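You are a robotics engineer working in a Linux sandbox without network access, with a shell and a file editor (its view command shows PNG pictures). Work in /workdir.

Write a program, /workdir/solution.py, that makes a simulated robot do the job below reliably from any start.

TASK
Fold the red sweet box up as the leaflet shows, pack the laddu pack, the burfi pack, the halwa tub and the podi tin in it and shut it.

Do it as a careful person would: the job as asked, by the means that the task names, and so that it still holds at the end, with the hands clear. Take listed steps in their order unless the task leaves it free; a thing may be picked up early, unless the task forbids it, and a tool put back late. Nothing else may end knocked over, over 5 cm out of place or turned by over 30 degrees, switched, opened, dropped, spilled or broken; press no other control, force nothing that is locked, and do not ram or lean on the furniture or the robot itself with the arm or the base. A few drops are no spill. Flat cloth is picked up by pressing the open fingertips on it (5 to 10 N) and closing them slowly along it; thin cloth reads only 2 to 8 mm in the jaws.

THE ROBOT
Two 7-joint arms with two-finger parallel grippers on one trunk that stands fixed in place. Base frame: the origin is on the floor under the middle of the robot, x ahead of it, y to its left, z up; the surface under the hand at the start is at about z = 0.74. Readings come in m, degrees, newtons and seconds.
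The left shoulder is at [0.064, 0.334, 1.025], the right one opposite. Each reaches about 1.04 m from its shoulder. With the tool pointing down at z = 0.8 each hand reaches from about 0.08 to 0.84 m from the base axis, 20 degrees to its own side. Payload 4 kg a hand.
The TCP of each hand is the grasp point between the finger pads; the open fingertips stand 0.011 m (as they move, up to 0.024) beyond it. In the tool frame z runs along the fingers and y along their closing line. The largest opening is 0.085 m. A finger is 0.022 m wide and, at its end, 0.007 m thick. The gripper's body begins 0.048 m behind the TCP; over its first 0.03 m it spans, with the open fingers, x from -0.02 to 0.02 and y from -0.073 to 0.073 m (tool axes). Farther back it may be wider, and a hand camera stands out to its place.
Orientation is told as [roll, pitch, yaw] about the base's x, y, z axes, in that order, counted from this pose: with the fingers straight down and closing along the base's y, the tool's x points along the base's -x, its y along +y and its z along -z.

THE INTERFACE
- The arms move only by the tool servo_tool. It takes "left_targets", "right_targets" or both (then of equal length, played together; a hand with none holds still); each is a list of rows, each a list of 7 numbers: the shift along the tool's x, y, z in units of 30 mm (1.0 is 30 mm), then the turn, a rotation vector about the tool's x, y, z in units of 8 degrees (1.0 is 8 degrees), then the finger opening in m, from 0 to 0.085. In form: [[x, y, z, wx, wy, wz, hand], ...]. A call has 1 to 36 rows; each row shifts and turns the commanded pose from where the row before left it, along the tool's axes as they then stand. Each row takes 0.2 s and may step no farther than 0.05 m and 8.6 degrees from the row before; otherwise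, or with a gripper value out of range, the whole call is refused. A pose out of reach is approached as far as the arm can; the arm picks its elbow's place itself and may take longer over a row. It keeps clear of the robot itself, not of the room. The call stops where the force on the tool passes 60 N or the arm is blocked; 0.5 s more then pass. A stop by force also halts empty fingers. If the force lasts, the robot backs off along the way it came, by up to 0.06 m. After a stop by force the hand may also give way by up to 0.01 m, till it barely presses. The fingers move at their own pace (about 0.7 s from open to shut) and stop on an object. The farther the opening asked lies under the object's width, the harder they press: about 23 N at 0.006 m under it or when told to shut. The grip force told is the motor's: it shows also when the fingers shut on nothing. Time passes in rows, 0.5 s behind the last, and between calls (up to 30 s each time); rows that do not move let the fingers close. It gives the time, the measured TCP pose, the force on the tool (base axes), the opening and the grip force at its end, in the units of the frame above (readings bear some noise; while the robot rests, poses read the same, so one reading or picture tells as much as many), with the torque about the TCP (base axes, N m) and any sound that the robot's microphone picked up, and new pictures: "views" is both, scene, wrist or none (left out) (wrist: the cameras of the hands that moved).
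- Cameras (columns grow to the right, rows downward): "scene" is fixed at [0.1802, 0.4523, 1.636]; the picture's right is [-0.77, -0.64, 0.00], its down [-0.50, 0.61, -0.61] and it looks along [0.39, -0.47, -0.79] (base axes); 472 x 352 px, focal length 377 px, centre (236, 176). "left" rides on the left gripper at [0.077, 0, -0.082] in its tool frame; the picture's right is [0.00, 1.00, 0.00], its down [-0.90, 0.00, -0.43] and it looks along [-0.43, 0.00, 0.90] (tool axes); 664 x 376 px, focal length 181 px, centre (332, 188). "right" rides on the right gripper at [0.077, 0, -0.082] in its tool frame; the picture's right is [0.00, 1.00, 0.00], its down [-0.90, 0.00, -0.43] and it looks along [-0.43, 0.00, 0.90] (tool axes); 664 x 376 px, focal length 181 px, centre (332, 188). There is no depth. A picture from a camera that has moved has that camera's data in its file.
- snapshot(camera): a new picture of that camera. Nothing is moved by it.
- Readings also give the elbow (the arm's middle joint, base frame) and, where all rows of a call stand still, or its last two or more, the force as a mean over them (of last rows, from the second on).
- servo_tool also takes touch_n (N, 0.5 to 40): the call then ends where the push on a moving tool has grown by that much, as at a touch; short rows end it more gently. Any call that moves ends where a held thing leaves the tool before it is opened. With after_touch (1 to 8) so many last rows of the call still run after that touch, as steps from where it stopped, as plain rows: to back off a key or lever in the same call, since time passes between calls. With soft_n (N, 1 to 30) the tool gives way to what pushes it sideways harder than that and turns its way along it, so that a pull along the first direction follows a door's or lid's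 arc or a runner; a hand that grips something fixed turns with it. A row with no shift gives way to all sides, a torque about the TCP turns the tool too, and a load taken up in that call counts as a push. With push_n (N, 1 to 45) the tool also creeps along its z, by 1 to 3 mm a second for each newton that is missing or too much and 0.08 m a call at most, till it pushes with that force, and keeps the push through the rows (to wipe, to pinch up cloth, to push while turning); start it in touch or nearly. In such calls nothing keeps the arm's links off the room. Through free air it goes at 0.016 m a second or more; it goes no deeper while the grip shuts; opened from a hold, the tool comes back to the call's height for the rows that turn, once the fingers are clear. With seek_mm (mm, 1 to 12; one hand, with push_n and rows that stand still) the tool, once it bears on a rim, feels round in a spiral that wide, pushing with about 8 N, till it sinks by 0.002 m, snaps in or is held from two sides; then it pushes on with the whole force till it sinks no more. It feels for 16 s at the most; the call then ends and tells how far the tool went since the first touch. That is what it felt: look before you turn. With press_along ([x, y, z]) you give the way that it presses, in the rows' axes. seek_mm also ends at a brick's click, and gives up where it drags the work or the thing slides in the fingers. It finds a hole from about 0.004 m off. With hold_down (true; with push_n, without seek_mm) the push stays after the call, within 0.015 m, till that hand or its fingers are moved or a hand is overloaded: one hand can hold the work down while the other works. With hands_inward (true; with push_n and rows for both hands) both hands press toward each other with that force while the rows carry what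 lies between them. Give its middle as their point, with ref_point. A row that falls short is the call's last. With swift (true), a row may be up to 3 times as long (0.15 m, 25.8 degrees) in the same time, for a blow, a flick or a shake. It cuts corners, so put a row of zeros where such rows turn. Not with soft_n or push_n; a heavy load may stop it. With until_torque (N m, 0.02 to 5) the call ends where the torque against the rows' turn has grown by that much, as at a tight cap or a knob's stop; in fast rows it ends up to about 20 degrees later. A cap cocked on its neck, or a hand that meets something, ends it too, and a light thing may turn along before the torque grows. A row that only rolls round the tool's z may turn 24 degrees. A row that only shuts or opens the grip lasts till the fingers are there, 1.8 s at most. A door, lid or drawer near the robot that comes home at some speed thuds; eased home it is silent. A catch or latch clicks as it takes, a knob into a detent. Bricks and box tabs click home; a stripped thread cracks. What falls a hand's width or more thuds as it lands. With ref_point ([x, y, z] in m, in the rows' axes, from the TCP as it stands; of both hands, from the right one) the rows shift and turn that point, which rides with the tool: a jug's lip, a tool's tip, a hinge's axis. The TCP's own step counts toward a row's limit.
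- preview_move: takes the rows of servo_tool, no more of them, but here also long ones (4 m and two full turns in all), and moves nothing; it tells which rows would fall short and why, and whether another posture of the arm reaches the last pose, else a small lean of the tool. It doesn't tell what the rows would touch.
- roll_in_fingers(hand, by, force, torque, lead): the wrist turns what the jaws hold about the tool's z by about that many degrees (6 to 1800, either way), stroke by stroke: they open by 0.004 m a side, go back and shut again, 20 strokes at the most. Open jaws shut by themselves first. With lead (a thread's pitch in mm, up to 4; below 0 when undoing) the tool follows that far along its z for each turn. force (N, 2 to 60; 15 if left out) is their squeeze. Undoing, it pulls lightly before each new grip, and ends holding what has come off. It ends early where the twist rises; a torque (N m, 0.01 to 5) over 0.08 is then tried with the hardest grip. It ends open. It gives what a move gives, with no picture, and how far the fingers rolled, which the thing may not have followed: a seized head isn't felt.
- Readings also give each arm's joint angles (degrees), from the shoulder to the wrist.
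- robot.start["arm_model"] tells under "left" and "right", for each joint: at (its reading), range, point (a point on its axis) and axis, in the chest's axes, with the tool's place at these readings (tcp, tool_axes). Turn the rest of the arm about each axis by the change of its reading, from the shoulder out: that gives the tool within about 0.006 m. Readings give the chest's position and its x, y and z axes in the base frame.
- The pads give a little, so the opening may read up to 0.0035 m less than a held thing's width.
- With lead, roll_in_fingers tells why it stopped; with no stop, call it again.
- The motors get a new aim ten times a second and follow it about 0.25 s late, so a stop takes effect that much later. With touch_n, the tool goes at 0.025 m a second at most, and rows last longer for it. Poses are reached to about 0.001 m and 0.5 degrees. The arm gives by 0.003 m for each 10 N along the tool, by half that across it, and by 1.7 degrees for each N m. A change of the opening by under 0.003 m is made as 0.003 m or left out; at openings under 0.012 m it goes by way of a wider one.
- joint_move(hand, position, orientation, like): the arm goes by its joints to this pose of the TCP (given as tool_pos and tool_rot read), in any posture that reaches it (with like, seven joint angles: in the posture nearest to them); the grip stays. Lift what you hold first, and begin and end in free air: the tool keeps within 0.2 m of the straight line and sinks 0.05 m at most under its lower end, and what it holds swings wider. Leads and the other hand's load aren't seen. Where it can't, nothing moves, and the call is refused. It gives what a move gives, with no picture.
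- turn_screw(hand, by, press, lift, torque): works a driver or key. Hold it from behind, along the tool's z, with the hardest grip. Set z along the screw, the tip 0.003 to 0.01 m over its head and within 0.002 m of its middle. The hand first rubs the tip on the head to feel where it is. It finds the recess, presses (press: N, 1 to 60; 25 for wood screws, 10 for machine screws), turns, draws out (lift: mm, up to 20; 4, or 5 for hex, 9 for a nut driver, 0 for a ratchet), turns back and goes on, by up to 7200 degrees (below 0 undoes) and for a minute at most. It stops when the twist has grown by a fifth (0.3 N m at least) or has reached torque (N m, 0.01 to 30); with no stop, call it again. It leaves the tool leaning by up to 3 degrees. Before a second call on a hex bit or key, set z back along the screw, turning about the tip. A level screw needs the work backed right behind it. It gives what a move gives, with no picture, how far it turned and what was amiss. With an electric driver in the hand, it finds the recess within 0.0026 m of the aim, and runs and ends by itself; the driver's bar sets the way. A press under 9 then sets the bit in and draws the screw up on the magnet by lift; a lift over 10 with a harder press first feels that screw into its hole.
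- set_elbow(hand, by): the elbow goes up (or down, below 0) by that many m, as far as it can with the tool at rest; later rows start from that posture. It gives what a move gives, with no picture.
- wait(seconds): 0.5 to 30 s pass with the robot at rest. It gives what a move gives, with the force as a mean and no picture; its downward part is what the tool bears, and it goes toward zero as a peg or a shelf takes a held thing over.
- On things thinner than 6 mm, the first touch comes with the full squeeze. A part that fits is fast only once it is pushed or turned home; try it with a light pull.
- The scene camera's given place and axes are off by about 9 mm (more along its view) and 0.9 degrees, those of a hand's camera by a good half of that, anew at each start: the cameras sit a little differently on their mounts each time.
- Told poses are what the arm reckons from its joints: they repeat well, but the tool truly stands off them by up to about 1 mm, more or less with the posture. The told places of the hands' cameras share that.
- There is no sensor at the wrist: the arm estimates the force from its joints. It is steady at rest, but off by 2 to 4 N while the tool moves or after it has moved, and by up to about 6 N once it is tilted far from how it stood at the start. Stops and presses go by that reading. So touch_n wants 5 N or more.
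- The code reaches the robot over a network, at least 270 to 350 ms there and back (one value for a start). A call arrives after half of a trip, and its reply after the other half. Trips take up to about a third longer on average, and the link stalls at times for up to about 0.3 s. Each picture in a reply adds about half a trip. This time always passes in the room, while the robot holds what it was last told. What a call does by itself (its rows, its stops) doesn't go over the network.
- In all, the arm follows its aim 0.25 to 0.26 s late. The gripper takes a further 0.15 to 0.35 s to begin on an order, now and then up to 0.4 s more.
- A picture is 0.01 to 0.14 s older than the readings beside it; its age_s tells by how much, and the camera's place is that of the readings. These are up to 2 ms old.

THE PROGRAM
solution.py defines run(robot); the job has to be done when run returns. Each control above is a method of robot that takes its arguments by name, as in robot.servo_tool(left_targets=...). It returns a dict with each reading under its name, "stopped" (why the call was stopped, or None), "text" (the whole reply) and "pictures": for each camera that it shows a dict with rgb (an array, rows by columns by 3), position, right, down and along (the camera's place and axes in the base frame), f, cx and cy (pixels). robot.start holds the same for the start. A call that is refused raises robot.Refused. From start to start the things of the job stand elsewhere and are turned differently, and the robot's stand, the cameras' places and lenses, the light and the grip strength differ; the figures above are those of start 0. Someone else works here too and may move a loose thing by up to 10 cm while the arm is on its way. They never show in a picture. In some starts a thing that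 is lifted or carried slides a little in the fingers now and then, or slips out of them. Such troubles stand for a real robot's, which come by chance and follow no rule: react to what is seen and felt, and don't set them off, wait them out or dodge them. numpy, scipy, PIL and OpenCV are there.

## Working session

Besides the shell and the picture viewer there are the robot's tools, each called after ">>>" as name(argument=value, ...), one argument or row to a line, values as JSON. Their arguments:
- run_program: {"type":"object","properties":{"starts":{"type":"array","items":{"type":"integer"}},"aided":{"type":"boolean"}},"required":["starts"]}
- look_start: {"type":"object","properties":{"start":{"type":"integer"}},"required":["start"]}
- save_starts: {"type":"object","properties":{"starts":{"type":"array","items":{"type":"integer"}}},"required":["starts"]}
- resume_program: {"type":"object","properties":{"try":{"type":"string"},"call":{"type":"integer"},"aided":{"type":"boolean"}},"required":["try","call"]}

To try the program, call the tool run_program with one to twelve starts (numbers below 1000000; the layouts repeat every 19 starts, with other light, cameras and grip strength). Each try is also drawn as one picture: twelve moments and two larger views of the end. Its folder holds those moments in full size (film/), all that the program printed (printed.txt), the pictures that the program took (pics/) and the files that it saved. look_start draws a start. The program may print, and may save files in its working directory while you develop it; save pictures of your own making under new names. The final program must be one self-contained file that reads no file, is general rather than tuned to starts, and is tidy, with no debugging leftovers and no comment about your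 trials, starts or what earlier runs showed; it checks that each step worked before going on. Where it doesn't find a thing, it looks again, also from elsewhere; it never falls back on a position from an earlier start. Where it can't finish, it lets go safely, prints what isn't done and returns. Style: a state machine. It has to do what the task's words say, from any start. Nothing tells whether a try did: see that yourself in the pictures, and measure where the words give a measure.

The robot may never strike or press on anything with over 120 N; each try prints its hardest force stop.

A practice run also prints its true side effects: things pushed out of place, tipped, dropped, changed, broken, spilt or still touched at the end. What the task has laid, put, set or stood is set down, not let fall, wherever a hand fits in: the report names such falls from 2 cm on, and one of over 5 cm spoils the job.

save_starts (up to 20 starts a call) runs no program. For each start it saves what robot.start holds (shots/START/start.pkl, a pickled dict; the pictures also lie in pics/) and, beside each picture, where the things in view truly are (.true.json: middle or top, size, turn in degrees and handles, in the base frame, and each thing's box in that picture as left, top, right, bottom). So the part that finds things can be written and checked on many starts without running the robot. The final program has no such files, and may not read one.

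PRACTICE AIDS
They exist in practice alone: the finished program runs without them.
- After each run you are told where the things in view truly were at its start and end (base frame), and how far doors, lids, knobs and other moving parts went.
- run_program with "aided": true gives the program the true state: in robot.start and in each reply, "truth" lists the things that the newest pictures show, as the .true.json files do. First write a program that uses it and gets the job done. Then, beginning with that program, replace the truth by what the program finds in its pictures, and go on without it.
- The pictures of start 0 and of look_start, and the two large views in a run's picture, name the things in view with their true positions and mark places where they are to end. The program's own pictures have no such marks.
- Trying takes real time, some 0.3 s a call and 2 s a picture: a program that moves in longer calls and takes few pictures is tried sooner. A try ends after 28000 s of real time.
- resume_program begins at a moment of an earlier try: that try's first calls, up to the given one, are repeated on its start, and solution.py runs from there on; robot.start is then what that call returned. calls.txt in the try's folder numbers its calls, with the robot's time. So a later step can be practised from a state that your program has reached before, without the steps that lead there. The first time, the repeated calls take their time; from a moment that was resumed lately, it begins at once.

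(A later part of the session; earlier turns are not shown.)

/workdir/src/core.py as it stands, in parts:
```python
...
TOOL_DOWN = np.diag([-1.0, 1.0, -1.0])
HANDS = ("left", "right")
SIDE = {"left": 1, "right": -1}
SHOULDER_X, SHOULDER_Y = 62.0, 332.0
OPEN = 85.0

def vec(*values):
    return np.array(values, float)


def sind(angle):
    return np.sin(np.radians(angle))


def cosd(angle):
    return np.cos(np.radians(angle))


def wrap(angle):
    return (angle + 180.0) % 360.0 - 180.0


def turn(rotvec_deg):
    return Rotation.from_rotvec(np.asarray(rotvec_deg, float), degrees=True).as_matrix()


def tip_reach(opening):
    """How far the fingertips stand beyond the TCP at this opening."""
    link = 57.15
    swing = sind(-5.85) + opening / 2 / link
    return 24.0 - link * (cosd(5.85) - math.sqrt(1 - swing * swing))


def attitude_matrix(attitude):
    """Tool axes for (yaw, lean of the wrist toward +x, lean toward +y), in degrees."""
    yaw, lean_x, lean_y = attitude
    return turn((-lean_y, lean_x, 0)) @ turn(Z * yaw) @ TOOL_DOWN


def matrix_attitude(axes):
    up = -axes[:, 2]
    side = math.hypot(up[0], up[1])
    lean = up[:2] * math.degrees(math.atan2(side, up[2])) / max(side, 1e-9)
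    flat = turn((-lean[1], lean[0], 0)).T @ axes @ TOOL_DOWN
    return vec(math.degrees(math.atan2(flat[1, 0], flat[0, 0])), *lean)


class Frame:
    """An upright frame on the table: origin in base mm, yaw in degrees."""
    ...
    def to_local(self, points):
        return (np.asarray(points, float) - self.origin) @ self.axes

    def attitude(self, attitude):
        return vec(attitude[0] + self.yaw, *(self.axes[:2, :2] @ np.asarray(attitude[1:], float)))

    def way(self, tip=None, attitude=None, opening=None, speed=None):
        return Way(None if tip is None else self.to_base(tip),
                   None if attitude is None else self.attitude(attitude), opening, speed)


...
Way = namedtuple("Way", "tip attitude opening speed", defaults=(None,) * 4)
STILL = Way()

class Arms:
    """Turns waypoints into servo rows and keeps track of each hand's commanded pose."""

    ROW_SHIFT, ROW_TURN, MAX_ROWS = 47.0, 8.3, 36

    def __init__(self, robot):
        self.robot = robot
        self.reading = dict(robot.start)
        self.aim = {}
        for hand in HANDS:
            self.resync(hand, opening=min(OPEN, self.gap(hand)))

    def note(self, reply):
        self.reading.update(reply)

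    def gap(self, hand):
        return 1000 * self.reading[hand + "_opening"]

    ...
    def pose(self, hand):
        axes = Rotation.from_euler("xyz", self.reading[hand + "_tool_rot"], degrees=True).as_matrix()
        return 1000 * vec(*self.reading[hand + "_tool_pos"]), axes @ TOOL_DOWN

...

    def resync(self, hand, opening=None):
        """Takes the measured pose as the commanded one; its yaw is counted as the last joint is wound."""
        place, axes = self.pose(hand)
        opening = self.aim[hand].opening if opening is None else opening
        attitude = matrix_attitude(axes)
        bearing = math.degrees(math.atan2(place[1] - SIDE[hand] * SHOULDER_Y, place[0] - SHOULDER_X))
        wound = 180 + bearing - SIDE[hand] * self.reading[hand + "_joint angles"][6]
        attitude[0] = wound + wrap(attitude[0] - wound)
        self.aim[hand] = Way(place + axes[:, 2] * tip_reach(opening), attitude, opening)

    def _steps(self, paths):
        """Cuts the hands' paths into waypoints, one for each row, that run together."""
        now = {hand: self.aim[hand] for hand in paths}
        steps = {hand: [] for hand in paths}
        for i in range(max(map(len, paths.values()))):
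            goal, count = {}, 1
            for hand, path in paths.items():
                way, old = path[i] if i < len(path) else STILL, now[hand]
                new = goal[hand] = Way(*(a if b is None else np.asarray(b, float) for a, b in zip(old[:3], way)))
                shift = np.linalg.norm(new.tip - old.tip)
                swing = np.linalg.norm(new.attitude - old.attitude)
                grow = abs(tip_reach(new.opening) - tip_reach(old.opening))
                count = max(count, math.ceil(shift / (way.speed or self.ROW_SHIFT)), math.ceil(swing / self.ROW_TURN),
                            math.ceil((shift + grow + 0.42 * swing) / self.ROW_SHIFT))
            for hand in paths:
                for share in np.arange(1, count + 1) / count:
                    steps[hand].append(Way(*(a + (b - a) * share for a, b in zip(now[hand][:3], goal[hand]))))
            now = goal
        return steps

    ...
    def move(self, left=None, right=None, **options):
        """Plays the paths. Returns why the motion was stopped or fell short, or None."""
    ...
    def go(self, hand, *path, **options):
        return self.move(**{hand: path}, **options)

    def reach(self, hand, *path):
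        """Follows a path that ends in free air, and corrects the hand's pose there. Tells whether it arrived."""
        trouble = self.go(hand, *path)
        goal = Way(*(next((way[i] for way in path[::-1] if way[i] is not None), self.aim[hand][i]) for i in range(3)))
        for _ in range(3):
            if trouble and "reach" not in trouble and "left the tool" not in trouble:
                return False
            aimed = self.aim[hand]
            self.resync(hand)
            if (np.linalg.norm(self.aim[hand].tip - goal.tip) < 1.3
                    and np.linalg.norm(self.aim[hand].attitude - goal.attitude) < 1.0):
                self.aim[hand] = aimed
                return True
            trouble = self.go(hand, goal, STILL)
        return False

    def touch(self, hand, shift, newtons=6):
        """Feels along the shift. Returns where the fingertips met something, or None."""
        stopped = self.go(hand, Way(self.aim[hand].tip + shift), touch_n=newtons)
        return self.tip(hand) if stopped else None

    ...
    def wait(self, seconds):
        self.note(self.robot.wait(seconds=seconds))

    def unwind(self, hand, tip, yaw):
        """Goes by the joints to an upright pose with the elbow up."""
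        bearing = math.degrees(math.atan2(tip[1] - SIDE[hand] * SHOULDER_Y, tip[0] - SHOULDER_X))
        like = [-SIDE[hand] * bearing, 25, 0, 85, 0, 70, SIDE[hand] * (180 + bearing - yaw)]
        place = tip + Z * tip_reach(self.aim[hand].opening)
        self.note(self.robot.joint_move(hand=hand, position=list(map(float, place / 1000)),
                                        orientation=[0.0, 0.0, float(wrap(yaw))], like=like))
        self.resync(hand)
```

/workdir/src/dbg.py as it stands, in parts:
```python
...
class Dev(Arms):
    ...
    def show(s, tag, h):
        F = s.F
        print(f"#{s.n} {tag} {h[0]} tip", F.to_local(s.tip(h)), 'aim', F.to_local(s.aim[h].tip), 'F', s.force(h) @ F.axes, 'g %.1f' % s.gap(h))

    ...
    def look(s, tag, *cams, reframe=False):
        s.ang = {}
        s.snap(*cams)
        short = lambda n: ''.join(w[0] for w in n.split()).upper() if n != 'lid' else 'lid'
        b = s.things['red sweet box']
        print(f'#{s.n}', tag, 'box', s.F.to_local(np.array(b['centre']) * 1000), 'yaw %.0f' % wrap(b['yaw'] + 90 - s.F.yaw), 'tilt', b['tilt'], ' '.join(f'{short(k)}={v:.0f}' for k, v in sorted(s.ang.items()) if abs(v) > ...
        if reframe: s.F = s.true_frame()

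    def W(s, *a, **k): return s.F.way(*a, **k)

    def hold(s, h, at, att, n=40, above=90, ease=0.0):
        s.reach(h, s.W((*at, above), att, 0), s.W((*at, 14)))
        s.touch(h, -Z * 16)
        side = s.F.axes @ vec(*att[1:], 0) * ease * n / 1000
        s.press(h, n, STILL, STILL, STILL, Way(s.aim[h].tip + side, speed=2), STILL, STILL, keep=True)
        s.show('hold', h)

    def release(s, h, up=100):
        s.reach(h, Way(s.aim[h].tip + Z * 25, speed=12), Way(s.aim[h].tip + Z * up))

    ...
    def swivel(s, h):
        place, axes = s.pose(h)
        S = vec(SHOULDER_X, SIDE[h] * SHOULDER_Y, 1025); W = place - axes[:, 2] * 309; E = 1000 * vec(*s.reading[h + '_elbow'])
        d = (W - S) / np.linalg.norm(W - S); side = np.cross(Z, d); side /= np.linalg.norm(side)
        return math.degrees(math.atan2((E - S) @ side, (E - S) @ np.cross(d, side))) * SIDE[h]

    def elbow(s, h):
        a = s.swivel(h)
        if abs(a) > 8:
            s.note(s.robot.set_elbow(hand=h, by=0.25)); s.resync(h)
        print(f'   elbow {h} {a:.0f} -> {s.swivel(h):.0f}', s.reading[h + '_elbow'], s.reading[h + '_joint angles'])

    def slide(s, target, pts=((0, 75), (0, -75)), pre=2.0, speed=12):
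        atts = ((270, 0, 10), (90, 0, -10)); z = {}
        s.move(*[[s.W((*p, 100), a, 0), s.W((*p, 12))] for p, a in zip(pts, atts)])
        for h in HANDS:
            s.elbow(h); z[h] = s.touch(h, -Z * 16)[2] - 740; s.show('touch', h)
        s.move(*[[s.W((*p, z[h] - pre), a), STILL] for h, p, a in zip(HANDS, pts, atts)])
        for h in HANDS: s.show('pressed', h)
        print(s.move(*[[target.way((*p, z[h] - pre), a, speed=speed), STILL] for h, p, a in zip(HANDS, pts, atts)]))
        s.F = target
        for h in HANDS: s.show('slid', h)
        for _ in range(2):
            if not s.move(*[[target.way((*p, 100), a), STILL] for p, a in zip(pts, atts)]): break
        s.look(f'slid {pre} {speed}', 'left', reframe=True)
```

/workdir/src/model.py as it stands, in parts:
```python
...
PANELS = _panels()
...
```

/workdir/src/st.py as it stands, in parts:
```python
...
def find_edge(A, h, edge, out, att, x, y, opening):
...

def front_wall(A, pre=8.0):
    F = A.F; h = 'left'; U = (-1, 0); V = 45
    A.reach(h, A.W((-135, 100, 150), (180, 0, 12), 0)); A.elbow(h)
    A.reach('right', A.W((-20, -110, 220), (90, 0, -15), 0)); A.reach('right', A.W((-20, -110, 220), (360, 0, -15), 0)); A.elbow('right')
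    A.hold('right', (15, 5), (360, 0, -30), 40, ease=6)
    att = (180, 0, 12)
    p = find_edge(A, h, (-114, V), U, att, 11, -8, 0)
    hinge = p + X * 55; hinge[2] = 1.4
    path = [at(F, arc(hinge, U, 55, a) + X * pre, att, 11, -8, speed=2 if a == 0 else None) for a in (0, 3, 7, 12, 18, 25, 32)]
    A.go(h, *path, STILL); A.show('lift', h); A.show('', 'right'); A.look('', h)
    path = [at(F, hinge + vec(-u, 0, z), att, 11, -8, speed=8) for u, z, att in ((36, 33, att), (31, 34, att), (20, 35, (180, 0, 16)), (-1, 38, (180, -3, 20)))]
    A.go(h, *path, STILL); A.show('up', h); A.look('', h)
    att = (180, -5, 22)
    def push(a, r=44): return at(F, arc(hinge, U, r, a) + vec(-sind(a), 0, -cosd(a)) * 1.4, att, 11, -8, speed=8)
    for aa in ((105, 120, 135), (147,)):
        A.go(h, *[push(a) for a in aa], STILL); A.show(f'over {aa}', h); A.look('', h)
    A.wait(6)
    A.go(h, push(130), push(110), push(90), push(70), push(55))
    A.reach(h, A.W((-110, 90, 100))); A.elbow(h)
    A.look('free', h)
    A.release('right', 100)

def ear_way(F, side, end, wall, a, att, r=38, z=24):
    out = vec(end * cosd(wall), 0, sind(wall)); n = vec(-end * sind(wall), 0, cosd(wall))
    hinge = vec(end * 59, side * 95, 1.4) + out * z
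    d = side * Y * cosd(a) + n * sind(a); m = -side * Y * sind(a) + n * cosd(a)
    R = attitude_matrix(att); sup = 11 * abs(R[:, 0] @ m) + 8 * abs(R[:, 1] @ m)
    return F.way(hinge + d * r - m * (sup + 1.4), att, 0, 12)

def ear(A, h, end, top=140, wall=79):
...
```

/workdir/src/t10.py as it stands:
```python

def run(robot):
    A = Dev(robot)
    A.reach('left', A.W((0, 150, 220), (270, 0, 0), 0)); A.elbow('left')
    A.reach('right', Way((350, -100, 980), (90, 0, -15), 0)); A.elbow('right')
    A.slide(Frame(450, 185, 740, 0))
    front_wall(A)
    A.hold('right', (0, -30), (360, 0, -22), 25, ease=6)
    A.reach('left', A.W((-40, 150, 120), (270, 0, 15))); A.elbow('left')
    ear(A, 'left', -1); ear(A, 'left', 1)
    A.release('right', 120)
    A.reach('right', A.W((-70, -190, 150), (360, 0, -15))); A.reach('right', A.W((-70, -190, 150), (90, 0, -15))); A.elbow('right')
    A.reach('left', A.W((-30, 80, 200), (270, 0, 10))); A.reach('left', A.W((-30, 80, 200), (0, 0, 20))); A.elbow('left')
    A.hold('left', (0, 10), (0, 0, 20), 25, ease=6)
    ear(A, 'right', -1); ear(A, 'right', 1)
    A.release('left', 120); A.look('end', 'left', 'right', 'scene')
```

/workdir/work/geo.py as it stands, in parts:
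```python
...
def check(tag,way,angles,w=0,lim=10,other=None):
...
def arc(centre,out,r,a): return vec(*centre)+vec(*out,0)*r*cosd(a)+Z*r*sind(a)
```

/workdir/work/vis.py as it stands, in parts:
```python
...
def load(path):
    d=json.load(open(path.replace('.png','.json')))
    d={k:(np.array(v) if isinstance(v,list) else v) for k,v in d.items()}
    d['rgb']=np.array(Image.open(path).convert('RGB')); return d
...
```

>>> resume_program(
  try="017_start2",
  call=73,
  aided=true,
)

```text
start 2: the program ran to its end; ended at 370 s after 97 calls; force stops 0; side effects: none; picture: runs/020_start2/film.png
truly, at the start (base frame, m): red sweet box middle [0.377, 0.075, 0.741], turned -94.0 degrees; laddu pack middle [0.416, -0.222, 0.758], turned -52.0 degrees; red sweet box inside top [0.381, 0.075, 0.743], turned -94.0 degrees; burfi pack middle [0.397, -0.344, 0.758], turned -52.0 degrees; halwa tub middle [0.47, -0.29, 0.758], turned -52.0 degrees; podi tin middle [0.343, -0.275, 0.758], turned -52.0 degrees; red sweet box right outer wall middle [0.369, -0.051, 0.741], turned to -0.0 degrees (shut 90.0, open 0.0); red sweet box right wall top middle [0.367, -0.081, 0.741], turned to 0.0 degrees (shut 90.0, open 0.0); red sweet box right back ear middle [0.454, -0.051, 0.741], turned to 0.0 degrees (shut 90.0, open 0.0); red sweet box right front ear middle [0.284, -0.04, 0.741], turned to -0.0 degrees (shut 90.0, open 0.0); red sweet box back wall middle [0.463, 0.07, 0.741], turned to -0.0 degrees (shut 90.0, open 0.0); red sweet box right inner wall middle [0.365, -0.112, 0.741], turned to 0.0 degrees (shut 90.0, open 0.0); red sweet box front wall middle [0.291, 0.081, 0.741], turned to 0.0 degrees (shut 90.0, open 0.0); draining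 board middle [0.406, -0.283, 0.744], turned -52.0 degrees; red sweet box right lid wing middle [0.543, -0.043, 0.741], turned to 0.0 degrees (shut 90.0, open 0.0); red sweet box lid middle [0.548, 0.064, 0.741], turned to -0.0 degrees (shut 90.0, open 0.0)
truly, at the end (base frame, m): red sweet box middle [0.392, 0.14, 0.742], turned -67.0 degrees; laddu pack middle [0.416, -0.222, 0.758], turned -52.0 degrees; red sweet box inside top [0.396, 0.142, 0.743], turned -67.0 degrees; burfi pack middle [0.397, -0.344, 0.758], turned -52.0 degrees; halwa tub middle [0.47, -0.29, 0.758], turned -52.0 degrees; podi tin middle [0.343, -0.275, 0.758], turned -52.0 degrees; red sweet box right wall top middle [0.453, -0.004, 0.742], turned to 0.0 degrees (shut 90.0, open 0.0); red sweet box right inner wall middle [0.464, -0.032, 0.742], turned to -0.0 degrees (shut 90.0, open 0.0); red sweet box right front ear middle [0.36, -0.004, 0.742], turned to -0.0 degrees (shut 90.0, open 0.0); red sweet box right outer wall middle [0.441, 0.024, 0.742], turned to 0.3 degrees (shut 90.0, open 0.0); red sweet box back wall middle [0.469, 0.173, 0.754], turned to 26.3 degrees (shut 90.0, open 0.0); red sweet box left back ear middle [0.422, 0.284, 0.753], turned to -1.2 degrees (shut 90.0, open 0.0); red sweet box left lid wing middle [0.502, 0.303, 0.783], turned to 0.0 degrees (shut 90.0, open 0.0); red sweet box lid middle [0.543, 0.203, 0.783], turned to -9.5 degrees (shut 90.0, open 0.0); red sweet box left outer wall middle [0.343, 0.256, 0.742], turned to 0.1 degrees (shut 90.0, open 0.0); red sweet box right back ear middle [0.515, 0.061, 0.753], turned to -0.7 degrees (shut 90.0, open 0.0)
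truly, parts that move: red sweet box right outer wall turns from 90 (shut) to 0 (open) degrees: -0 at the start, -0 to 0.3 on the way, 0.3 at the end; red sweet box right wall top turns from 90 (shut) to 0 (open) degrees: 0 at the start, 0 to 0 on the way, 0 at the end; red sweet box right back ear turns from 90 (shut) to 0 (open) degrees: 0 at the start, -0.8 to 0 on the way, -0.7 at the end; red sweet box right front ear turns from 90 (shut) to 0 (open) degrees: -0 at the start, -0 to -0 on the way, -0 at the end; red sweet box back wall turns from 90 (shut) to 0 (open) degrees: -0 at the start, -0 to 78.9 on the way, 26.3 at the end; red sweet box right inner wall turns from 90 (shut) to 0 (open) degrees: 0 at the start, 0 to 0 on the way, -0 at the end; red sweet box front wall turns from 90 (shut) to 0 (open) degrees: 0 at the start, 0 to 1 on the way, 0.8 at the end; red sweet box right lid wing turns from 90 (shut) to 0 (open) degrees: 0 at the start, -0.6 to 0 on the way, -0.6 at the end
 1.6] g 0.0
#36  box [3. 3. 1.] yaw 0 tilt 0 BW=68 FW=1 LBE=-1 lid=-11 RBE=-1
   !39 the left upper arm leant on something, up to 35 N | stopped in row 2 (left hand): the arm was blocked (upper arm on something outside); the commanded pose is now the measured one
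   !40 left hand out of reach, approached as far as the arm can: row 1
   elbow left 35 -> 14 [0.1981, 0.423, 1.4109] [-32.0, 23.7, -30.6, 142.1, -36.1, 17.0, 39.5]
#41 free box [4. 3. 1.] yaw -1 tilt 0 BW=68 FW=1 LBE=-1 lid=-11 RBE=-1
#46 hold r tip [  1.3 -28.6   3.2] aim [  1.3 -28.6   3.2] F [-3.2 -3.9 25. ] g 0.0
   elbow left -2 -> -2 [0.187, 0.3569, 1.4251] [-9.6, 17.8, 9.8, 123.1, -23.6, 47.0, -53.7]
   elbow left 2 -> 2 [0.2591, 0.3949, 1.39] [-16.7, 29.9, -1.6, 138.6, -41.7, 20.7, -34.5]
#49 ear top l tip [-29.7  74.8  31. ] aim [-29.2  74.8  31.6] F [0.5 2.2 0.6] g 0.0
#50  box [5. 4. 1.] yaw -1 tilt 0 BW=68 FW=1 LBE=-1 RBE=-1
#54 ear free box [5. 5. 1.] yaw -1 tilt 0 BW=68 FW=1 lid=-11 RBE=-1
   elbow left 0 -> 0 [0.359, 0.4661, 1.2879] [-23.5, 51.2, 1.3, 98.6, -44.8, 58.9, -31.8]
#59 ear top l tip [11.  51.6 20.4] aim [30.3 73.8 31.4] F [-1.4  2.   1.3] g 0.0
#60  box [-21. -52.   1.] yaw 23 tilt 0 BW=38 FW=1 LBE=-2 lid=-11 RBE=-1
#65 ear free box [-21. -51.   1.] yaw 23 tilt 0 BW=26 FW=1 LBE=-1 lid=-10 RBE=-1
   !70 right hand out of reach, approached as far as the arm can: row 1
   elbow right -13 -> -6 [0.1469, -0.2149, 1.4199] [55.2, 19.7, 18.9, 112.9, -27.5, 42.3, -108.2]
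   !73 left hand out of reach, approached as far as the arm can: row 1
   elbow left 26 -> 26 [0.1301, 0.475, 1.4142] [-61.0, 23.3, -67.2, 114.3, 1.6, 55.1, 175.1]
#76 hold l tip [-0.  10.5  3.2] aim [-0.  10.5  3.2] F [-2.6 -2.7 24.4] g 0.0
   elbow right -3 -> -3 [0.2128, -0.1243, 1.358] [54.6, 37.5, 6.9, 114.1, -40.3, 21.8, -102.6]
#78 ear top r tip [-29.5 -73.7  32. ] aim [-29.2 -74.8  31.6] F [ 1.6 -0.8 -0.9] g 0.0
#79  box [-21. -51.   1.] yaw 23 tilt 0 BW=26 FW=1 LBE=-1 lid=-10
#84 ear free box [-21. -51.   1.] yaw 23 tilt 0 BW=26 LBE=-1 lid=-10
   !86 right hand out of reach, approached as far as the arm can: row 1
   elbow right 16 -> 12 [0.3838, -0.2609, 1.2852] [12.9, 52.1, -14.5, 99.9, -64.0, 28.8, -53.2]
#87 ear top r tip [ 30.  -74.   30.7] aim [ 30.3 -73.8  31.4] F [-0.4 -1.1  1.2] g 0.0
#88  box [-21. -51.   1.] yaw 23 tilt 0 BW=26 FW=1 LBE=-1 lid=-10 RBE=-1
#92 ear free box [-21. -51.   1.] yaw 23 tilt 0 BW=26 LBE=-1 lid=-10
#97 end box [-21. -51.   2.] yaw 23 tilt 0 BW=26 LBE=-1 lid=-10 RBE=-1
```

```bash
cd /workdir; head -42 runs/020_start2/printed.txt | cut -c1-200
```

```text
   elbow left -1 -> -1 [0.037, 0.3219, 1.4449] [-32.4, -3.0, -16.2, 121.9, -0.8, 60.6, -74.3]
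   elbow right -3 -> -3 [0.092, -0.3001, 1.443] [50.7, 5.6, 27.1, 111.8, -19.2, 58.5, -104.3]
   !5 left hand out of reach, approached as far as the arm can: row 1
   elbow left 10 -> 10 [0.253, 0.426, 1.3859] [-25.1, 31.1, -17.7, 142.2, -5.8, 9.4, -75.6]
#6 touch l tip [ 1.2 74.8  4.8] aim [ 1.2 74.8  4.8] F [ 1.3 -0.3  2.4] g 0.0
   !7 right hand out of reach, approached as far as the arm can: row 1
   elbow right -11 -> -11 [0.165, -0.0429, 1.3142] [71.0, 46.4, 16.8, 93.8, -30.4, 35.8, -124.9]
#8 touch r tip [ -0.9 -73.6   4.9] aim [ -0.9 -73.6   4.9] F [0.6 0.4 0.9] g 0.0
#9 pressed l tip [ 1.3 74.8  4.7] aim [ 0.  75.   2.8] F [2.2 0.2 6.3] g 0.0
#9 pressed r tip [ -0.3 -73.9   4.8] aim [ -0.  -75.    2.9] F [-0.5  1.5  2.9] g 0.0
None
#10 slid l tip [ 0.6 75.   4.8] aim [ 0.  75.   2.8] F [-3.1  2.6  5.7] g 0.0
#10 slid r tip [  0.4 -75.5   3.8] aim [  0.  -75.    2.9] F [-1.3  0.4  3. ] g 0.0
#12 slid 2.0 12 box [-37.   6.   1.] yaw 0 tilt 0 BW=68 LBE=-1 lid=-11 RBE=-1 RLW=-1 TF=-6
   elbow left 2 -> 2 [0.0632, 0.3408, 1.4449] [-40.3, 1.8, -32.5, 135.4, -15.4, 45.7, 18.7]
   !18 right hand out of reach, approached as far as the arm can: row 1
   elbow right 25 -> 13 [0.228, -0.244, 1.4011] [28.9, 27.0, -23.1, 87.8, 0.4, 55.8, 131.0]
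#22 hold r tip [15.2  5.8  3.5] aim [15.2  5.8  3.5] F [-7.5 -3.6 39.5] g 0.0
   !23 the left upper arm leant on something, up to 66 N | stopped in row 1 (left hand): the arm was blocked (upper arm on something outside); the commanded pose is now the measured one
#26 edge l tip [-117.2   37.3  137.7] aim [-117.    37.2  136.9] F [-1.2  0.7  0.5] g 0.0
   spot [-106.2   45.1  136. ]
#29 lift l tip [-102.2   36.6   34.4] aim [-100.9   37.3   32.2] F [-1.   1.7 -0.3] g 0.0
#29  r tip [17.3  8.1  4.8] aim [15.2  5.8  3.5] F [-1.1 -1.7  5. ] g 0.0
#30  box [3. 3. 1.] yaw 0 tilt 0 BW=68 FW=1 LBE=-1 lid=-11 RBE=-1
#31 up l tip [-62.6  36.5  44. ] aim [-61.3  37.5  41.6] F [0.9 1.1 0.4] g 0.0
#32  box [3. 3. 1.] yaw 0 tilt 0 BW=68 FW=1 LBE=-1 lid=-11 RBE=-1
#33 over (105, 120, 135) l tip [-33.5  36.8  37.7] aim [-32.2  37.5  35.6] F [0.5 0.6 1.2] g 0.0
#34  box [3. 3. 1.] yaw 0 tilt 0 BW=68 FW=1 LBE=-1 lid=-11 RBE=-1
#35 over (147,) l tip [-28.1  36.3  31.1] aim [-26.2  37.5  28.6] F [-0.3  0.2  1.6] g 0.0
#36  box [3. 3. 1.] yaw 0 tilt 0 BW=68 FW=1 LBE=-1 lid=-11 RBE=-1
   !39 the left upper arm leant on something, up to 35 N | stopped in row 2 (left hand): the arm was blocked (upper arm on something outside); the commanded pose is now the measured one
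   !40 left hand out of reach, approached as far as the arm can: row 1
   elbow left 35 -> 14 [0.1981, 0.423, 1.4109] [-32.0, 23.7, -30.6, 142.1, -36.1, 17.0, 39.5]
#41 free box [4. 3. 1.] yaw -1 tilt 0 BW=68 FW=1 LBE=-1 lid=-11 RBE=-1
#46 hold r tip [  1.3 -28.6   3.2] aim [  1.3 -28.6   3.2] F [-3.2 -3.9 25. ] g 0.0
   elbow left -2 -> -2 [0.187, 0.3569, 1.4251] [-9.6, 17.8, 9.8, 123.1, -23.6, 47.0, -53.7]
   elbow left 2 -> 2 [0.2591, 0.3949, 1.39] [-16.7, 29.9, -1.6, 138.6, -41.7, 20.7, -34.5]
#49 ear top l tip [-29.7  74.8  31. ] aim [-29.2  74.8  31.6] F [0.5 2.2 0.6] g 0.0
#50  box [5. 4. 1.] yaw -1 tilt 0 BW=68 FW=1 LBE=-1 RBE=-1
#54 ear free box [5. 5. 1.] yaw -1 tilt 0 BW=68 FW=1 lid=-11 RBE=-1
   elbow left 0 -> 0 [0.359, 0.4661, 1.2879] [-23.5, 51.2, 1.3, 98.6, -44.8, 58.9, -31.8]
#59 ear top l tip [11.  51.6 20.4] aim [30.3 73.8 31.4] F [-1.4  2.   1.3] g 0.0
```

View /workdir/runs/020_start2/film.png

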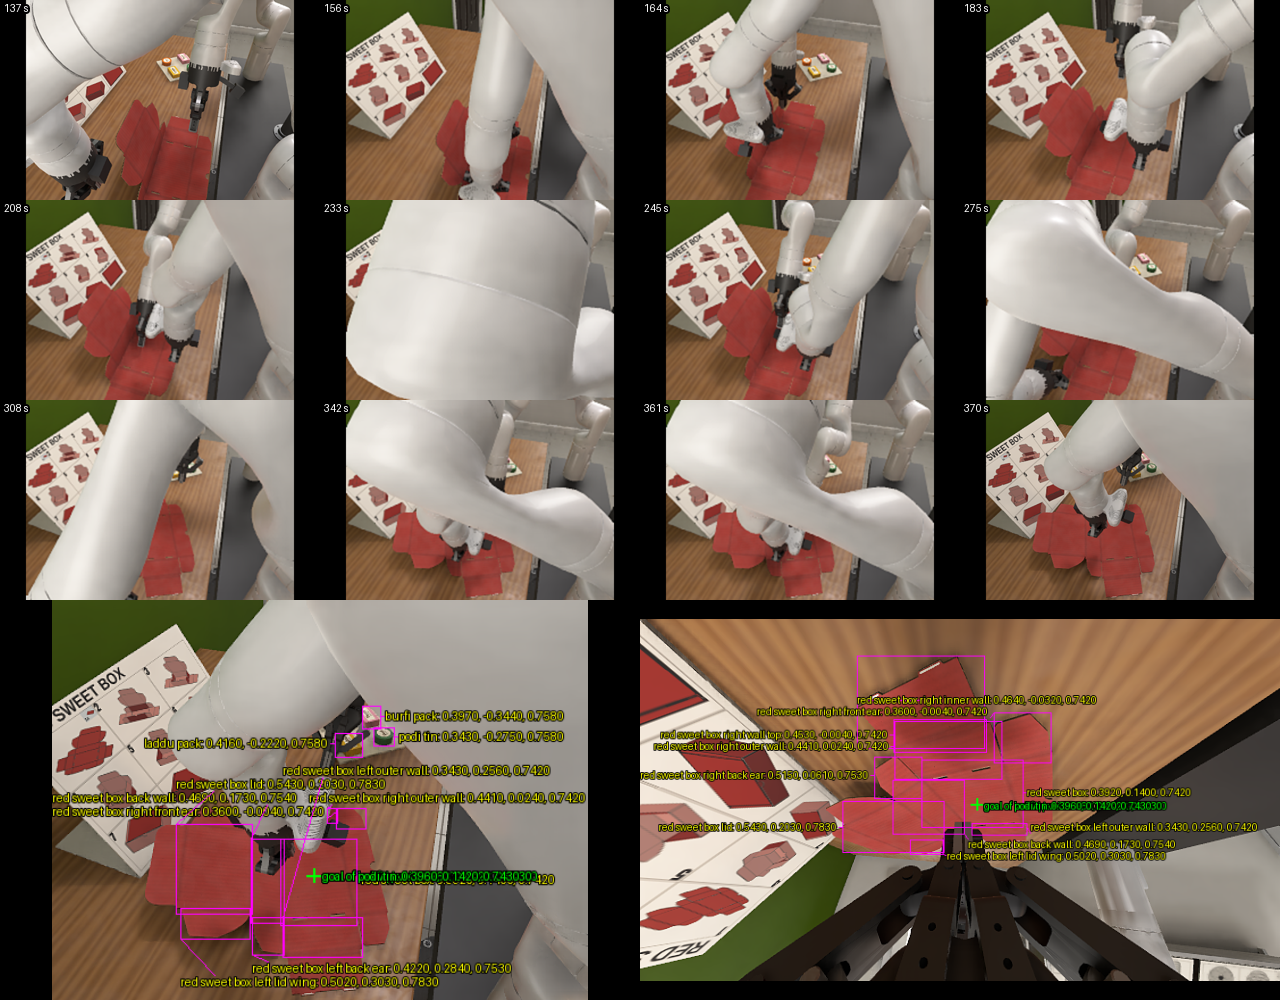

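```bash
cd /workdir
python3 - <<'E'
import pickle,numpy as np
d=pickle.load(open('shots/2/start.pkl','rb'))
m=d['arm_model']
for h in ('left','right'):
    print(h, type(m[h]))
    v=m[h]
    if isinstance(v,dict):
        for k,x in v.items():
            if isinstance(x,list) and isinstance(x[0],dict):
                for j in x: print('  ',j)
            else: print(' ',k,x)
print([k for k in m], list(d.keys()))
E
```

```text
left <class 'dict'>
  at [43.14, 20.66, -4.09, 81.22, 1.49, 78.09, 132.74]
  range [[-175.0, 175.0], [-126.0, 126.0], [-175.0, 175.0], [2.0, 145.0], [-175.0, 175.0], [-117.0, 117.0], [-175.0, 175.0]]
  point [[0.06, 0.33, -0.1284], [0.0637, 0.3339, 0.0], [0.1222, 0.2878, 0.1969], [0.1717, 0.2327, 0.3939], [0.3055, 0.0785, 0.3513], [0.3757, 0.0022, 0.3296], [0.3758, 0.002, 0.1622]]
  axis [[0.0, 0.0, -1.0], [0.6838, 0.7297, 0.0], [0.2574, -0.2412, 0.9357], [0.7308, 0.6821, -0.0252], [0.6641, -0.719, -0.2049], [0.7347, 0.6784, 0.0003], [0.0012, -0.0009, -1.0]]
  slides [False, False, False, False, False, False, False]
  tcp [0.3759, 0.0018, 0.0201]
  tool_axes [[-1.0, 0.0004, -0.0012], [0.0004, 1.0, -0.0009], [0.0012, -0.0009, -1.0]]
right <class 'dict'>
  at [27.19, 18.78, 58.29, 91.51, -16.22, 78.76, -147.03]
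  range [[-175.0, 175.0], [-126.0, 126.0], [-175.0, 175.0], [2.0, 145.0], [-175.0, 175.0], [-117.0, 117.0], [-175.0, 175.0]]
  point [[0.06, -0.33, -0.1284], [0.0625, -0.3348, 0.0], [0.1256, -0.3095, 0.1992], [0.1889, -0.2732, 0.3966], [0.3636, -0.379, 0.3544], [0.4509, -0.4354, 0.3338], [0.4511, -0.4353, 0.1664]]
  axis [[0.0, 0.0, 1.0], [-0.4569, 0.8895, 0.0], [-0.2863, -0.1471, -0.9468], [0.4764, 0.8355, -0.2739], [-0.8235, 0.5331, 0.1941], [0.5435, 0.8394, 0.0002], [-0.0008, 0.0003, 1.0]]
  slides [False, False, False, False, False, False, False]
  tcp [0.4512, -0.4353, 0.0243]
  tool_axes [[-1.0, -0.0009, -0.0008], [-0.0009, 1.0, -0.0003], [0.0008, -0.0003, -1.0]]
['left', 'right'] ['stopped', 'text', 'clock', 'left_tool_pos', 'left_tool_rot', 'left_ft_force', 'left_ft_torque', 'left_opening', 'left_finger_force', 'left_joint angles', 'left_elbow', 'right_tool_pos', 'right_tool_rot', 'right_ft_force', 'right_ft_torque', 'right_opening', 'right_finger_force', 'right_joint angles', 'right_elbow', 'chest position', 'chest axes', 'pictures', 'arm_model']
```

```bash
cd /workdir/src; python3 - <<'E'
s=open('core.py').read()
a=s.index('    def unwind(')
s=s[:a]+'''    def travel(self, hand, way):
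        """Goes by the joints to a pose in free air, where the elbow then stands upright."""
        axes = attitude_matrix(way.attitude)
        place = way.tip - axes[:, 2] * tip_reach(self.aim[hand].opening)
        angles = Rotation.from_matrix(axes @ TOOL_DOWN).as_euler("xyz", degrees=True)
        self.note(self.robot.joint_move(hand=hand, position=(place / 1000).tolist(), orientation=angles.tolist(),
                                        like=self.chains[hand].posture(place, way.attitude).tolist()))
        self.resync(hand)
        return self.reach(hand, way)
'''
s=s.replace('''class Arms:
''','''class Chain:
    """The joints of one arm."""

    def __init__(self, start, hand):
        model = start["arm_model"][hand]
        self.side, self.rest = SIDE[hand], vec(*model["at"])
        self.points = 1000 * (np.array(model["point"]) + start["chest position"])
        self.axes = np.array(model["axis"])
        self.place = 1000 * (vec(*model["tcp"]) + start["chest position"])
        self.tool = np.array(model["tool_axes"]).T

    def forward(self, joints):
        place, tool = self.place, self.tool
        for point, axis, angle in zip(self.points[::-1], self.axes[::-1], (joints - self.rest)[::-1]):
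            swing = turn(axis * angle)
            place, tool = swing @ (place - point) + point, swing @ tool
        return place, tool

    def posture(self, place, attitude):
        """The joint angles for this pose of the TCP with the elbow upright."""
        axes = attitude_matrix(attitude)
        wrist = place - axes[:, 2] * WRIST_TO_TCP
        bearing = math.degrees(math.atan2(wrist[1] - self.side * SHOULDER_Y, wrist[0] - SHOULDER_X))

        def misses(free):
            at, tool = self.forward(np.insert(free, 2, 0.0))
            return np.append(at - place, 200 * (tool - axes))

        seed = [-self.side * bearing, 30, 100, 0, 50, self.side * (180 + bearing - attitude[0])]
        return np.insert(least_squares(misses, seed, bounds=([-180, -30, 0, -180, 0, -400], [180, 126, 180, 180, 180, 400])).x, 2, 0.0)


class Arms:
''').replace("SHOULDER_X, SHOULDER_Y = 62.0, 332.0\n","SHOULDER_X, SHOULDER_Y, WRIST_TO_TCP = 62.0, 332.0, 309.0\n")
s=s.replace("        self.aim = {}\n","        self.chains = {hand: Chain(robot.start, hand) for hand in HANDS}\n        self.aim = {}\n")
open('core.py','w').write(s)
E
cd ../work; cat >> geo.py <<'E'
import pickle
_st=pickle.load(open('/workdir/shots/2/start.pkl','rb')); CH={h:Chain(_st,h) for h in HANDS}
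def kin(tag,h,way,boxes=((460,150,0),(490,260,0))):
    out=[]
    for x,y,yaw in boxes:
        F=Frame(x,y,740,yaw); w=F.way(way.tip,way.attitude,way.opening or 0)
        R=attitude_matrix(w.attitude); p=w.tip-R[:,2]*tip_reach(w.opening); q=CH[h].posture(p,w.attitude)
        err=np.linalg.norm(CH[h].forward(q)[0]-p)
        ey=SIDE[h]*332+421*sind(q[1])*sind(-SIDE[h]*q[0])
        bad=err>1 or q[3]>140 or q[3]<12 or not 12<q[5]<112 or abs(q[6])>168
        out.append(f"j4 {q[3]:.0f} j5 {q[4]:.0f} j6 {q[5]:.0f} j7 {q[6]:.0f} ey {ey:.0f}"+(' BAD' if bad else ''))
    print('   kin',tag,h,' | '.join(out))
E
cat > g2.py <<'E'
from geo import *
B=dict(back=76,lid=-11,tuck=-6)
for H in (Way((15,-5,3.3),(0,0,30),0),Way((15,-5,3.3),(20,0,30),0),Way((35,5,3.3),(180,-22,22),0)):
  check('holder',H,B); kin('','left',H); check('holder',H,dict(B,front=140)); check('holder',H,dict(B,front=120))
  for a,att in ((0,(180,0,-12)),(90,(180,-3,-20)),(147,(180,-5,-22))):
    p=arc((-59,-45,1.4),(-1,0),55 if a<60 else 44,a); w=at(p,att,11,8)
    check(f'front {a}',w,dict(B,front=min(a,140)),other=H); kin('','right',w)
E
python3 g2.py
```

```text
holder [15.  -5.   3.3] (0, 0, 30) pad+/base 0 pad+/table -1 pad-/base 0
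   kin  left j4 113 j5 -58 j6 36 j7 230 ey 320 BAD | j4 105 j5 -45 j6 44 j7 229 ey 395 BAD
holder [15.  -5.   3.3] (0, 0, 30) pad+/base 0 pad+/table -1 pad-/base 0
holder [15.  -5.   3.3] (0, 0, 30) pad+/base 0 pad+/table -1 pad-/base 0
front 0 [-125.   -37.2    3.1] (180, 0, -12) pad+/front 0 pad+/table 1 pad-/front 0 | hands 28
   kin  right j4 103 j5 -17 j6 25 j7 -39 ey -100 | j4 78 j5 -10 j6 39 j7 -50 ey -48
front 90 [-70.1 -37.4  47.6] (180, -3, -20) pad+/front 0 pad-/front 0 | hands 46
   kin  right j4 104 j5 -31 j6 23 j7 -19 ey -141 | j4 81 j5 -18 j6 34 j7 -38 ey -83
front 147 [-33.2 -37.4  27.4] (180, -5, -22) pad+/front 0 pad-/front 0 | hands 25
   kin  right j4 103 j5 -39 j6 20 j7 -8 ey -137 | j4 80 j5 -21 j6 30 j7 -32 ey -82
holder [15.  -5.   3.3] (20, 0, 30) pad+/base 0 pad+/table -2 pad-/base 0 pad-/table 1
   kin  left j4 113 j5 -58 j6 36 j7 210 ey 320 BAD | j4 105 j5 -45 j6 44 j7 209 ey 395 BAD
holder [15.  -5.   3.3] (20, 0, 30) pad+/base 0 pad+/table -2 knuckle+/front 2 pad-/base 0 pad-/table 1
holder [15.  -5.   3.3] (20, 0, 30) pad+/base 0 pad+/table -2 pad-/base 0 pad-/table 1
front 0 [-125.   -37.2    3.1] (180, 0, -12) pad+/front 0 pad+/table 1 pad-/front 0 | hands 28
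   kin  right j4 103 j5 -17 j6 25 j7 -39 ey -100 | j4 78 j5 -10 j6 39 j7 -50 ey -48
front 90 [-70.1 -37.4  47.6] (180, -3, -20) pad+/front 0 pad-/front 0 | hands 12
   kin  right j4 104 j5 -31 j6 23 j7 -19 ey -141 | j4 81 j5 -18 j6 34 j7 -38 ey -83
front 147 [-33.2 -37.4  27.4] (180, -5, -22) pad+/front 0 pad-/front 0 | hands 16
   kin  right j4 103 j5 -39 j6 20 j7 -8 ey -137 | j4 80 j5 -21 j6 30 j7 -32 ey -82
holder [35.   5.   3.3] (180, -22, 22) pad+/base 0 pad+/table -1 pad-/base 0 pad-/table -4 cam/lid 4
   kin  left j4 131 j5 -136 j6 26 j7 125 ey 286 | j4 126 j5 -106 j6 26 j7 112 ey 379
holder [35.   5.   3.3] (180, -22, 22) pad+/base 0 pad+/table -1 pad-/base 0 pad-/table -4 cam/lid 4
holder [35.   5.   3.3] (180, -22, 22) pad+/base 0 pad+/table -1 pad-/base 0 pad-/table -4 cam/lid 4
front 0 [-125.   -37.2    3.1] (180, 0, -12) pad+/front 0 pad+/table 1 pad-/front 0 | hands 21
   kin  right j4 103 j5 -17 j6 25 j7 -39 ey -100 | j4 78 j5 -10 j6 39 j7 -50 ey -48
front 90 [-70.1 -37.4  47.6] (180, -3, -20) pad+/front 0 pad-/front 0 | hands 40
   kin  right j4 104 j5 -31 j6 23 j7 -19 ey -141 | j4 81 j5 -18 j6 34 j7 -38 ey -83
front 147 [-33.2 -37.4  27.4] (180, -5, -22) pad+/front 0 pad-/front 0 | hands 10
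   kin  right j4 103 j5 -39 j6 20 j7 -8 ey -137 | j4 80 j5 -21 j6 30 j7 -32 ey -82
```

```bash
cd /workdir/src; python3 - <<'E'
s=open('core.py').read()
s=s.replace('''        return np.insert(least_squares(misses, seed, bounds=([-180, -30, 0, -180, 0, -400], [180, 126, 180, 180, 180, 400])).x, 2, 0.0)
''','''        bounds = [-180, -30, 0, -360, 0, -720], [180, 126, 180, 360, 180, 720]
        return wrap(np.insert(least_squares(misses, seed, bounds=bounds).x, 2, 0.0))
''')
s=s.replace('''        self.resync(hand)
        return self.reach(hand, way)''','''        self.resync(hand)
        self.aim[hand].attitude[0] = way.attitude[0] + wrap(self.aim[hand].attitude[0] - way.attitude[0])
        return self.reach(hand, way)''')
a=s.index('    def resync'); b=s.index('    def _steps')
s=s[:a]+'''    def resync(self, hand, opening=None):
        """Takes the measured pose as the commanded one."""
        place, axes = self.pose(hand)
        opening = self.aim[hand].opening if opening is None else opening
        self.aim[hand] = Way(place + axes[:, 2] * tip_reach(opening), matrix_attitude(axes), opening)

'''+s[b:]
s=s.replace("        self.aim[hand].attitude[0] = way.attitude[0] + wrap(self.aim[hand].attitude[0] - way.attitude[0])\n","")
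s=s.replace('''                new = goal[hand] = Way(*(a if b is None else np.asarray(b, float) for a, b in zip(old[:3], way)))
''','''                new = Way(*(a if b is None else np.asarray(b, float) for a, b in zip(old[:3], way)))
                new = goal[hand] = new._replace(attitude=old.attitude + wrap(new.attitude - old.attitude))
''')
s=s.replace("np.linalg.norm(self.aim[hand].attitude - goal.attitude) < 1.0","np.linalg.norm(wrap(self.aim[hand].attitude - goal.attitude)) < 1.0")
open('core.py','w').write(s)

s=open('dbg.py').read()
s=s.replace("        s.reach(h, s.W((*at, above), att, 0), s.W((*at, 14)))\n","        s.reach(h, s.W((*at, above), att, 0), s.W((*at, 14))); s.kin(h)\n")
s=s.replace("    def elbow(s, h):",'''    def kin(s, h):
        j = s.reading[h + '_joint angles']; a = s.swivel(h); e = s.reading[h + '_elbow']
        if abs(a) > 15 or j[3] > 140 or abs(j[6]) > 165 or abs(j[4]) > 165 or abs(j[5]) > 110 or e[1] > 0.47: print(f'   KIN {h} swivel {a:.0f}', e, j)

    def elbow(s, h):''')
s=s.replace("'g %.1f' % s.gap(h))","'g %.1f' % s.gap(h)); s.kin(h)")
a=s.index('    def slide(')
s=s[:a]+'''    def slide(s, goal, pts=((-15, 70), (-15, -70)), pre=3.0, speed=15, gain=1.25):
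        F = s.F; atts = ((270, 0, 0), (90, 0, 0)); z = {}
        target = Frame(*(F.origin + (goal.origin - F.origin) * gain), F.yaw + (goal.yaw - F.yaw) * gain)
        s.move(*[[s.W((*p, 100), a, 0), s.W((*p, 10))] for p, a in zip(pts, atts)])
        for h in HANDS: z[h] = s.touch(h, -Z * 16)[2] - 740
        s.move(*[[s.W((*p, z[h] - pre), a), STILL] for h, p, a in zip(HANDS, pts, atts)])
        for h in HANDS: s.show('pressed', h)
        s.move(*[[target.way((*p, z[h] - pre), a, speed=speed), STILL] for h, p, a in zip(HANDS, pts, atts)])
        for _ in range(2):
            if not s.move(*[[target.way((*p, 100), a), STILL] for p, a in zip(pts, atts)]): break
        s.F = goal
        s.look(f'slid {pre} {speed}', 'left', reframe=True)

    def park(s, h, att, opening=0, u=-40, v=200, z=180):
        if s.F.to_local(s.aim[h].tip)[2] < 100: s.release(h)
        s.travel(h, s.W((u, SIDE[h] * v, z), att, opening))
'''
open('dbg.py','w').write(s)

s=open('st.py').read()
a=s.index('def front_wall'); b=s.index('def ear_way')
s=s[:a]+'''def front_wall(A, pre=8.0):
    F = A.F; h = 'right'; U = (-1, 0); V = -45
    att = (180, 0, -12)
    A.park(h, att, u=-130, v=120, z=150)
    A.park('left', (360, 0, 30), u=-10, v=120)
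    A.hold('left', (15, -5), (360, 0, 30), 40, ease=6)
    p = find_edge(A, h, (-114, V), U, att, 11, 8, 0)
    hinge = p + X * 55; hinge[2] = 1.4
    path = [at(F, arc(hinge, U, 55, a) + X * pre - Z, att, 11, 8, speed=2 if a == 0 else None) for a in (0, 3, 7, 12, 18, 25, 32)]
    A.go(h, *path, STILL); A.show('lift', h); A.look('', h)
    path = [at(F, hinge + vec(-u, 0, z), att, 11, 8, speed=8) for u, z, att in ((36, 32, att), (31, 33, att), (20, 34, (180, 0, -16)), (-1, 37, (180, -3, -20)))]
    att = (180, -5, -22)
    def push(a, r=44): return at(F, arc(hinge, U, r, a) + vec(-sind(a), 0, -cosd(a)) * 1.4, att, 11, 8, speed=8)
    A.go(h, *path, *[push(a) for a in (105, 120, 135, 147)], STILL); A.show('over', h); A.look('', h)
    A.wait(6)
    A.go(h, push(130), push(110), push(90), push(70), push(55))
    A.reach(h, A.W((-110, -90, 100)))
    A.look('free', h)

'''+s[b:]
s=s.replace("    A.elbow(h)\n","")
s+='''
def side_wall(A, h, pre=5.0, w=45):
    F = A.F; s = SIDE[h]; O = (0, s); att = (180, 0, 0); y = s * (w / 2 + 8)
    A.park(h, att, w, u=0, v=250, z=110)
    p = find_edge(A, h, (0, s * 214), O, att, 0, y, w)
    hinge = p - s * Y * 115.5
    path = [at(F, arc(hinge, O, 115.5, a) - s * Y * pre, att, 0, y, speed=2 if a == 0 else None) for a in (0, 2, 5, 9, 14, 20, 27, 35)]
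    A.go(h, *path, STILL); A.show('lift', h); A.look('', h, 'scene')
    path = [at(F, arc(hinge, O, 115.5, a) - vec(0, s * k, low), (180, -12 * share, 0), 0, y, speed=12) for a, k, low, share in ((45, 5, 5, 0), (55, 4, 12, .3), (65, 3, 18, .6), (78, 0, 23, 1), (90, 0, 26, 1))]
    A.go(h, *path, STILL); A.show('up', h); A.look('', h, 'scene')
    att = (180, -12, 0)
    def back(v, z, speed=8): return at(F, (-8, s * v, z + 2), att, 0, y, speed=speed)
    A.go(h, *[back(95 - 33 * sind(b), 58 + 33 * cosd(b)) for b in (20, 40, 60, 80)], back(55, 60), STILL); A.show('over', h); A.look('', h, 'scene')
    A.go(h, back(55, 48), back(48.5, 40), back(48.5, 20), STILL); A.show('down', h); A.look('', h, 'scene')
    for g in (30, 18):
        A.go(h, F.way((-8, s * (100.5 - g / 2), 20), att, g, speed=3), STILL, STILL, STILL); A.show('shut', h); A.look('', h)
    A.go(h, F.way((-8, s * 95.3, 20), att, 0, speed=3), STILL, STILL, STILL, STILL, STILL); A.show('shut', h); A.look('', h, 'scene')
    A.wait(3)
    A.go(h, Way(opening=30), STILL, STILL, STILL); A.release(h); A.look('free', h, 'scene')
'''
open('st.py','w').write(s)
open('t10.py','w').write('''
def run(robot):
    A = Dev(robot)
    A.park('left', (270, 0, 0), u=0, v=120, z=220); A.park('right', (90, 0, 0), u=0, v=150, z=220)
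    goal = Frame(465, 185, 740, 0)
    for _ in range(3):
        if np.linalg.norm(A.F.origin - goal.origin) > 12: A.slide(goal)
    front_wall(A)
    A.park('right', (90, 0, -15), v=170, z=120)
    ear(A, 'right', -1); ear(A, 'right', 1)
    A.release('left', 120); A.park('left', (270, 0, 15), v=170, z=120)
    A.reach('right', A.W((-20, -150, 120), (90, 0, -15)))
    A.hold('right', (-8, -45), (90, 0, -15), 30, ease=6)
    ear(A, 'left', -1); ear(A, 'left', 1)
    side_wall(A, 'left')
    A.release('right', 120); A.look('end', 'left', 'right', 'scene')
''')
E
cat core.py model.py dbg.py st.py t10.py > ../solution.py; cd ../work; cat > g2.py <<'E'
from geo import *
exec(open('g1.py').read().split('def ear_way')[1].split("B['front']")[0].join(['def ear_way','']))
B=dict(back=76,lid=-11,tuck=-6,front=79)
H=Way((15,-5,3.3),(360,0,30),0)
for a in (-25,45,90,140):
    for end in (-1,1):
        att=(90, 0, -15) if end < 0 else (90, np.interp(a, (0, 45, 90, 135), (0, -5, -15, -22)), -np.interp(a, (0, 45, 90, 135), (40, 35, 25, 15)))
        w=ear_way(-1,end,79,a,att); check(f'R{end} {a}',w,{**B,'right front ear':max(a,0) if end<0 else 80,'right back ear':max(a,0) if end>0 else 0},other=H,lim=5); kin('','right',w)
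for k in PANELS:
    if 'ear' in k: B[k]=80
H=Way((-8,-45,3.3),(90,0,-15),0); check('H',H,B); kin('','right',H)
for v,z,o,t,i in ((214,1,0,0,0),(95,90,90,0,0),(55,62,90,45,45),(48.5,22,90,70,70)):
    w=at((-8,v,z),(180,-12,0),0,30.5,45); check('side',w,{**B,'left outer':o,'left top':t,'left inner':i,'back':76 if o==0 else 85},other=H,lim=8); kin('','left',w)
E
python3 g2.py
```

```text
R-1 -25 [ -90.5 -124.2   19.7] (90, 0, -15) | hands 109
   kin  right j4 113 j5 -32 j6 22 j7 -102 ey -163 | j4 93 j5 -19 j6 32 j7 -122 ey -108
R1 -25 [  89.  -124.9   20. ] (90, np.float64(0.0), np.float64(-40.0)) | hands 117
   kin  right j4 94 j5 -66 j6 43 j7 -51 ey -240 | j4 78 j5 -61 j6 42 j7 -69 ey -176
R-1 45 [ -47.5 -132.4   28.1] (90, 0, -15) pad-/RFE 0 | hands 98
   kin  right j4 107 j5 -27 j6 27 j7 -103 ey -175 | j4 87 j5 -18 j6 36 j7 -120 ey -117
R1 45 [  47.2 -132.1   28.1] (90, np.float64(-5.0), np.float64(-35.0)) pad+/RBE 0 pad-/RBE 4 | hands 110
   kin  right j4 106 j5 -75 j6 32 j7 -43 ey -227 | j4 90 j5 -64 j6 30 j7 -66 ey -165
R-1 90 [ -26.3 -107.    32.2] (90, 0, -15) pad+/RFE 0 pad-/RFE 0 | hands 73
   kin  right j4 101 j5 -24 j6 31 j7 -108 ey -164 | j4 79 j5 -16 j6 41 j7 -123 ey -106
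R1 90 [  26.3 -106.8   32.2] (90, np.float64(-15.0), np.float64(-25.0)) pad+/RBE 0 pad-/RBE 0 | hands 84
   kin  right j4 113 j5 -91 j6 12 j7 -36 ey -178 BAD | j4 94 j5 -37 j6 13 j7 -98 ey -122
R-1 140 [-29.2 -74.8  31.6] (90, 0, -15) pad+/RFE 0 | hands 47
   kin  right j4 97 j5 -22 j6 32 j7 -113 ey -146 | j4 74 j5 -15 j6 43 j7 -127 ey -88
R1 140 [ 30.3 -73.8  31.4] (90, np.float64(-22.0), np.float64(-15.0)) pad-/RBE 1 | hands 41
   kin  right j4 107 j5 45 j6 8 j7 -180 ey -129 BAD | j4 84 j5 22 j6 21 j7 -161 ey -76
H [ -8.  -45.    3.3] (90, 0, -15) pad+/base 0 pad+/table 0 pad-/base 0 pad-/table 0
   kin  right j4 90 j5 -21 j6 33 j7 -115 ey -122 | j4 64 j5 -14 j6 46 j7 -128 ey -66
side [ -8.  244.5   1. ] (180, -12, 0) pad+/LI 0 pad+/table -1 pad-/table -1 | hands 196
   kin  left j4 129 j5 -31 j6 5 j7 42 ey 381 BAD | j4 117 j5 -22 j6 14 j7 47 ey 450
side [ -8.  125.5  90. ] (180, -12, 0) pad+/LI 0 knuckle+/LI 7 | hands 87
   kin  left j4 125 j5 5 j6 22 j7 -14 ey 307 | j4 120 j5 -5 j6 24 j7 13 ey 359
side [-8.  85.5 62. ] (180, -12, 0) pad+/LI 0 | hands 43
   kin  left j4 125 j5 11 j6 17 j7 -26 ey 280 | j4 122 j5 -2 j6 18 j7 4 ey 341
side [-8. 79. 22.] (180, -12, 0) pad+/LI 1 pad-/LFE 0 pad-/LBE 5 pad-/LO 2 pad-/LT 3 knuckle-/LFE 2 knuckle-/LO 3 knuckle-/LT 4 | hands 30
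   kin  left j4 127 j5 20 j6 10 j7 -37 ey 265 BAD | j4 124 j5 -2 j6 11 j7 3 ey 339 BAD
```

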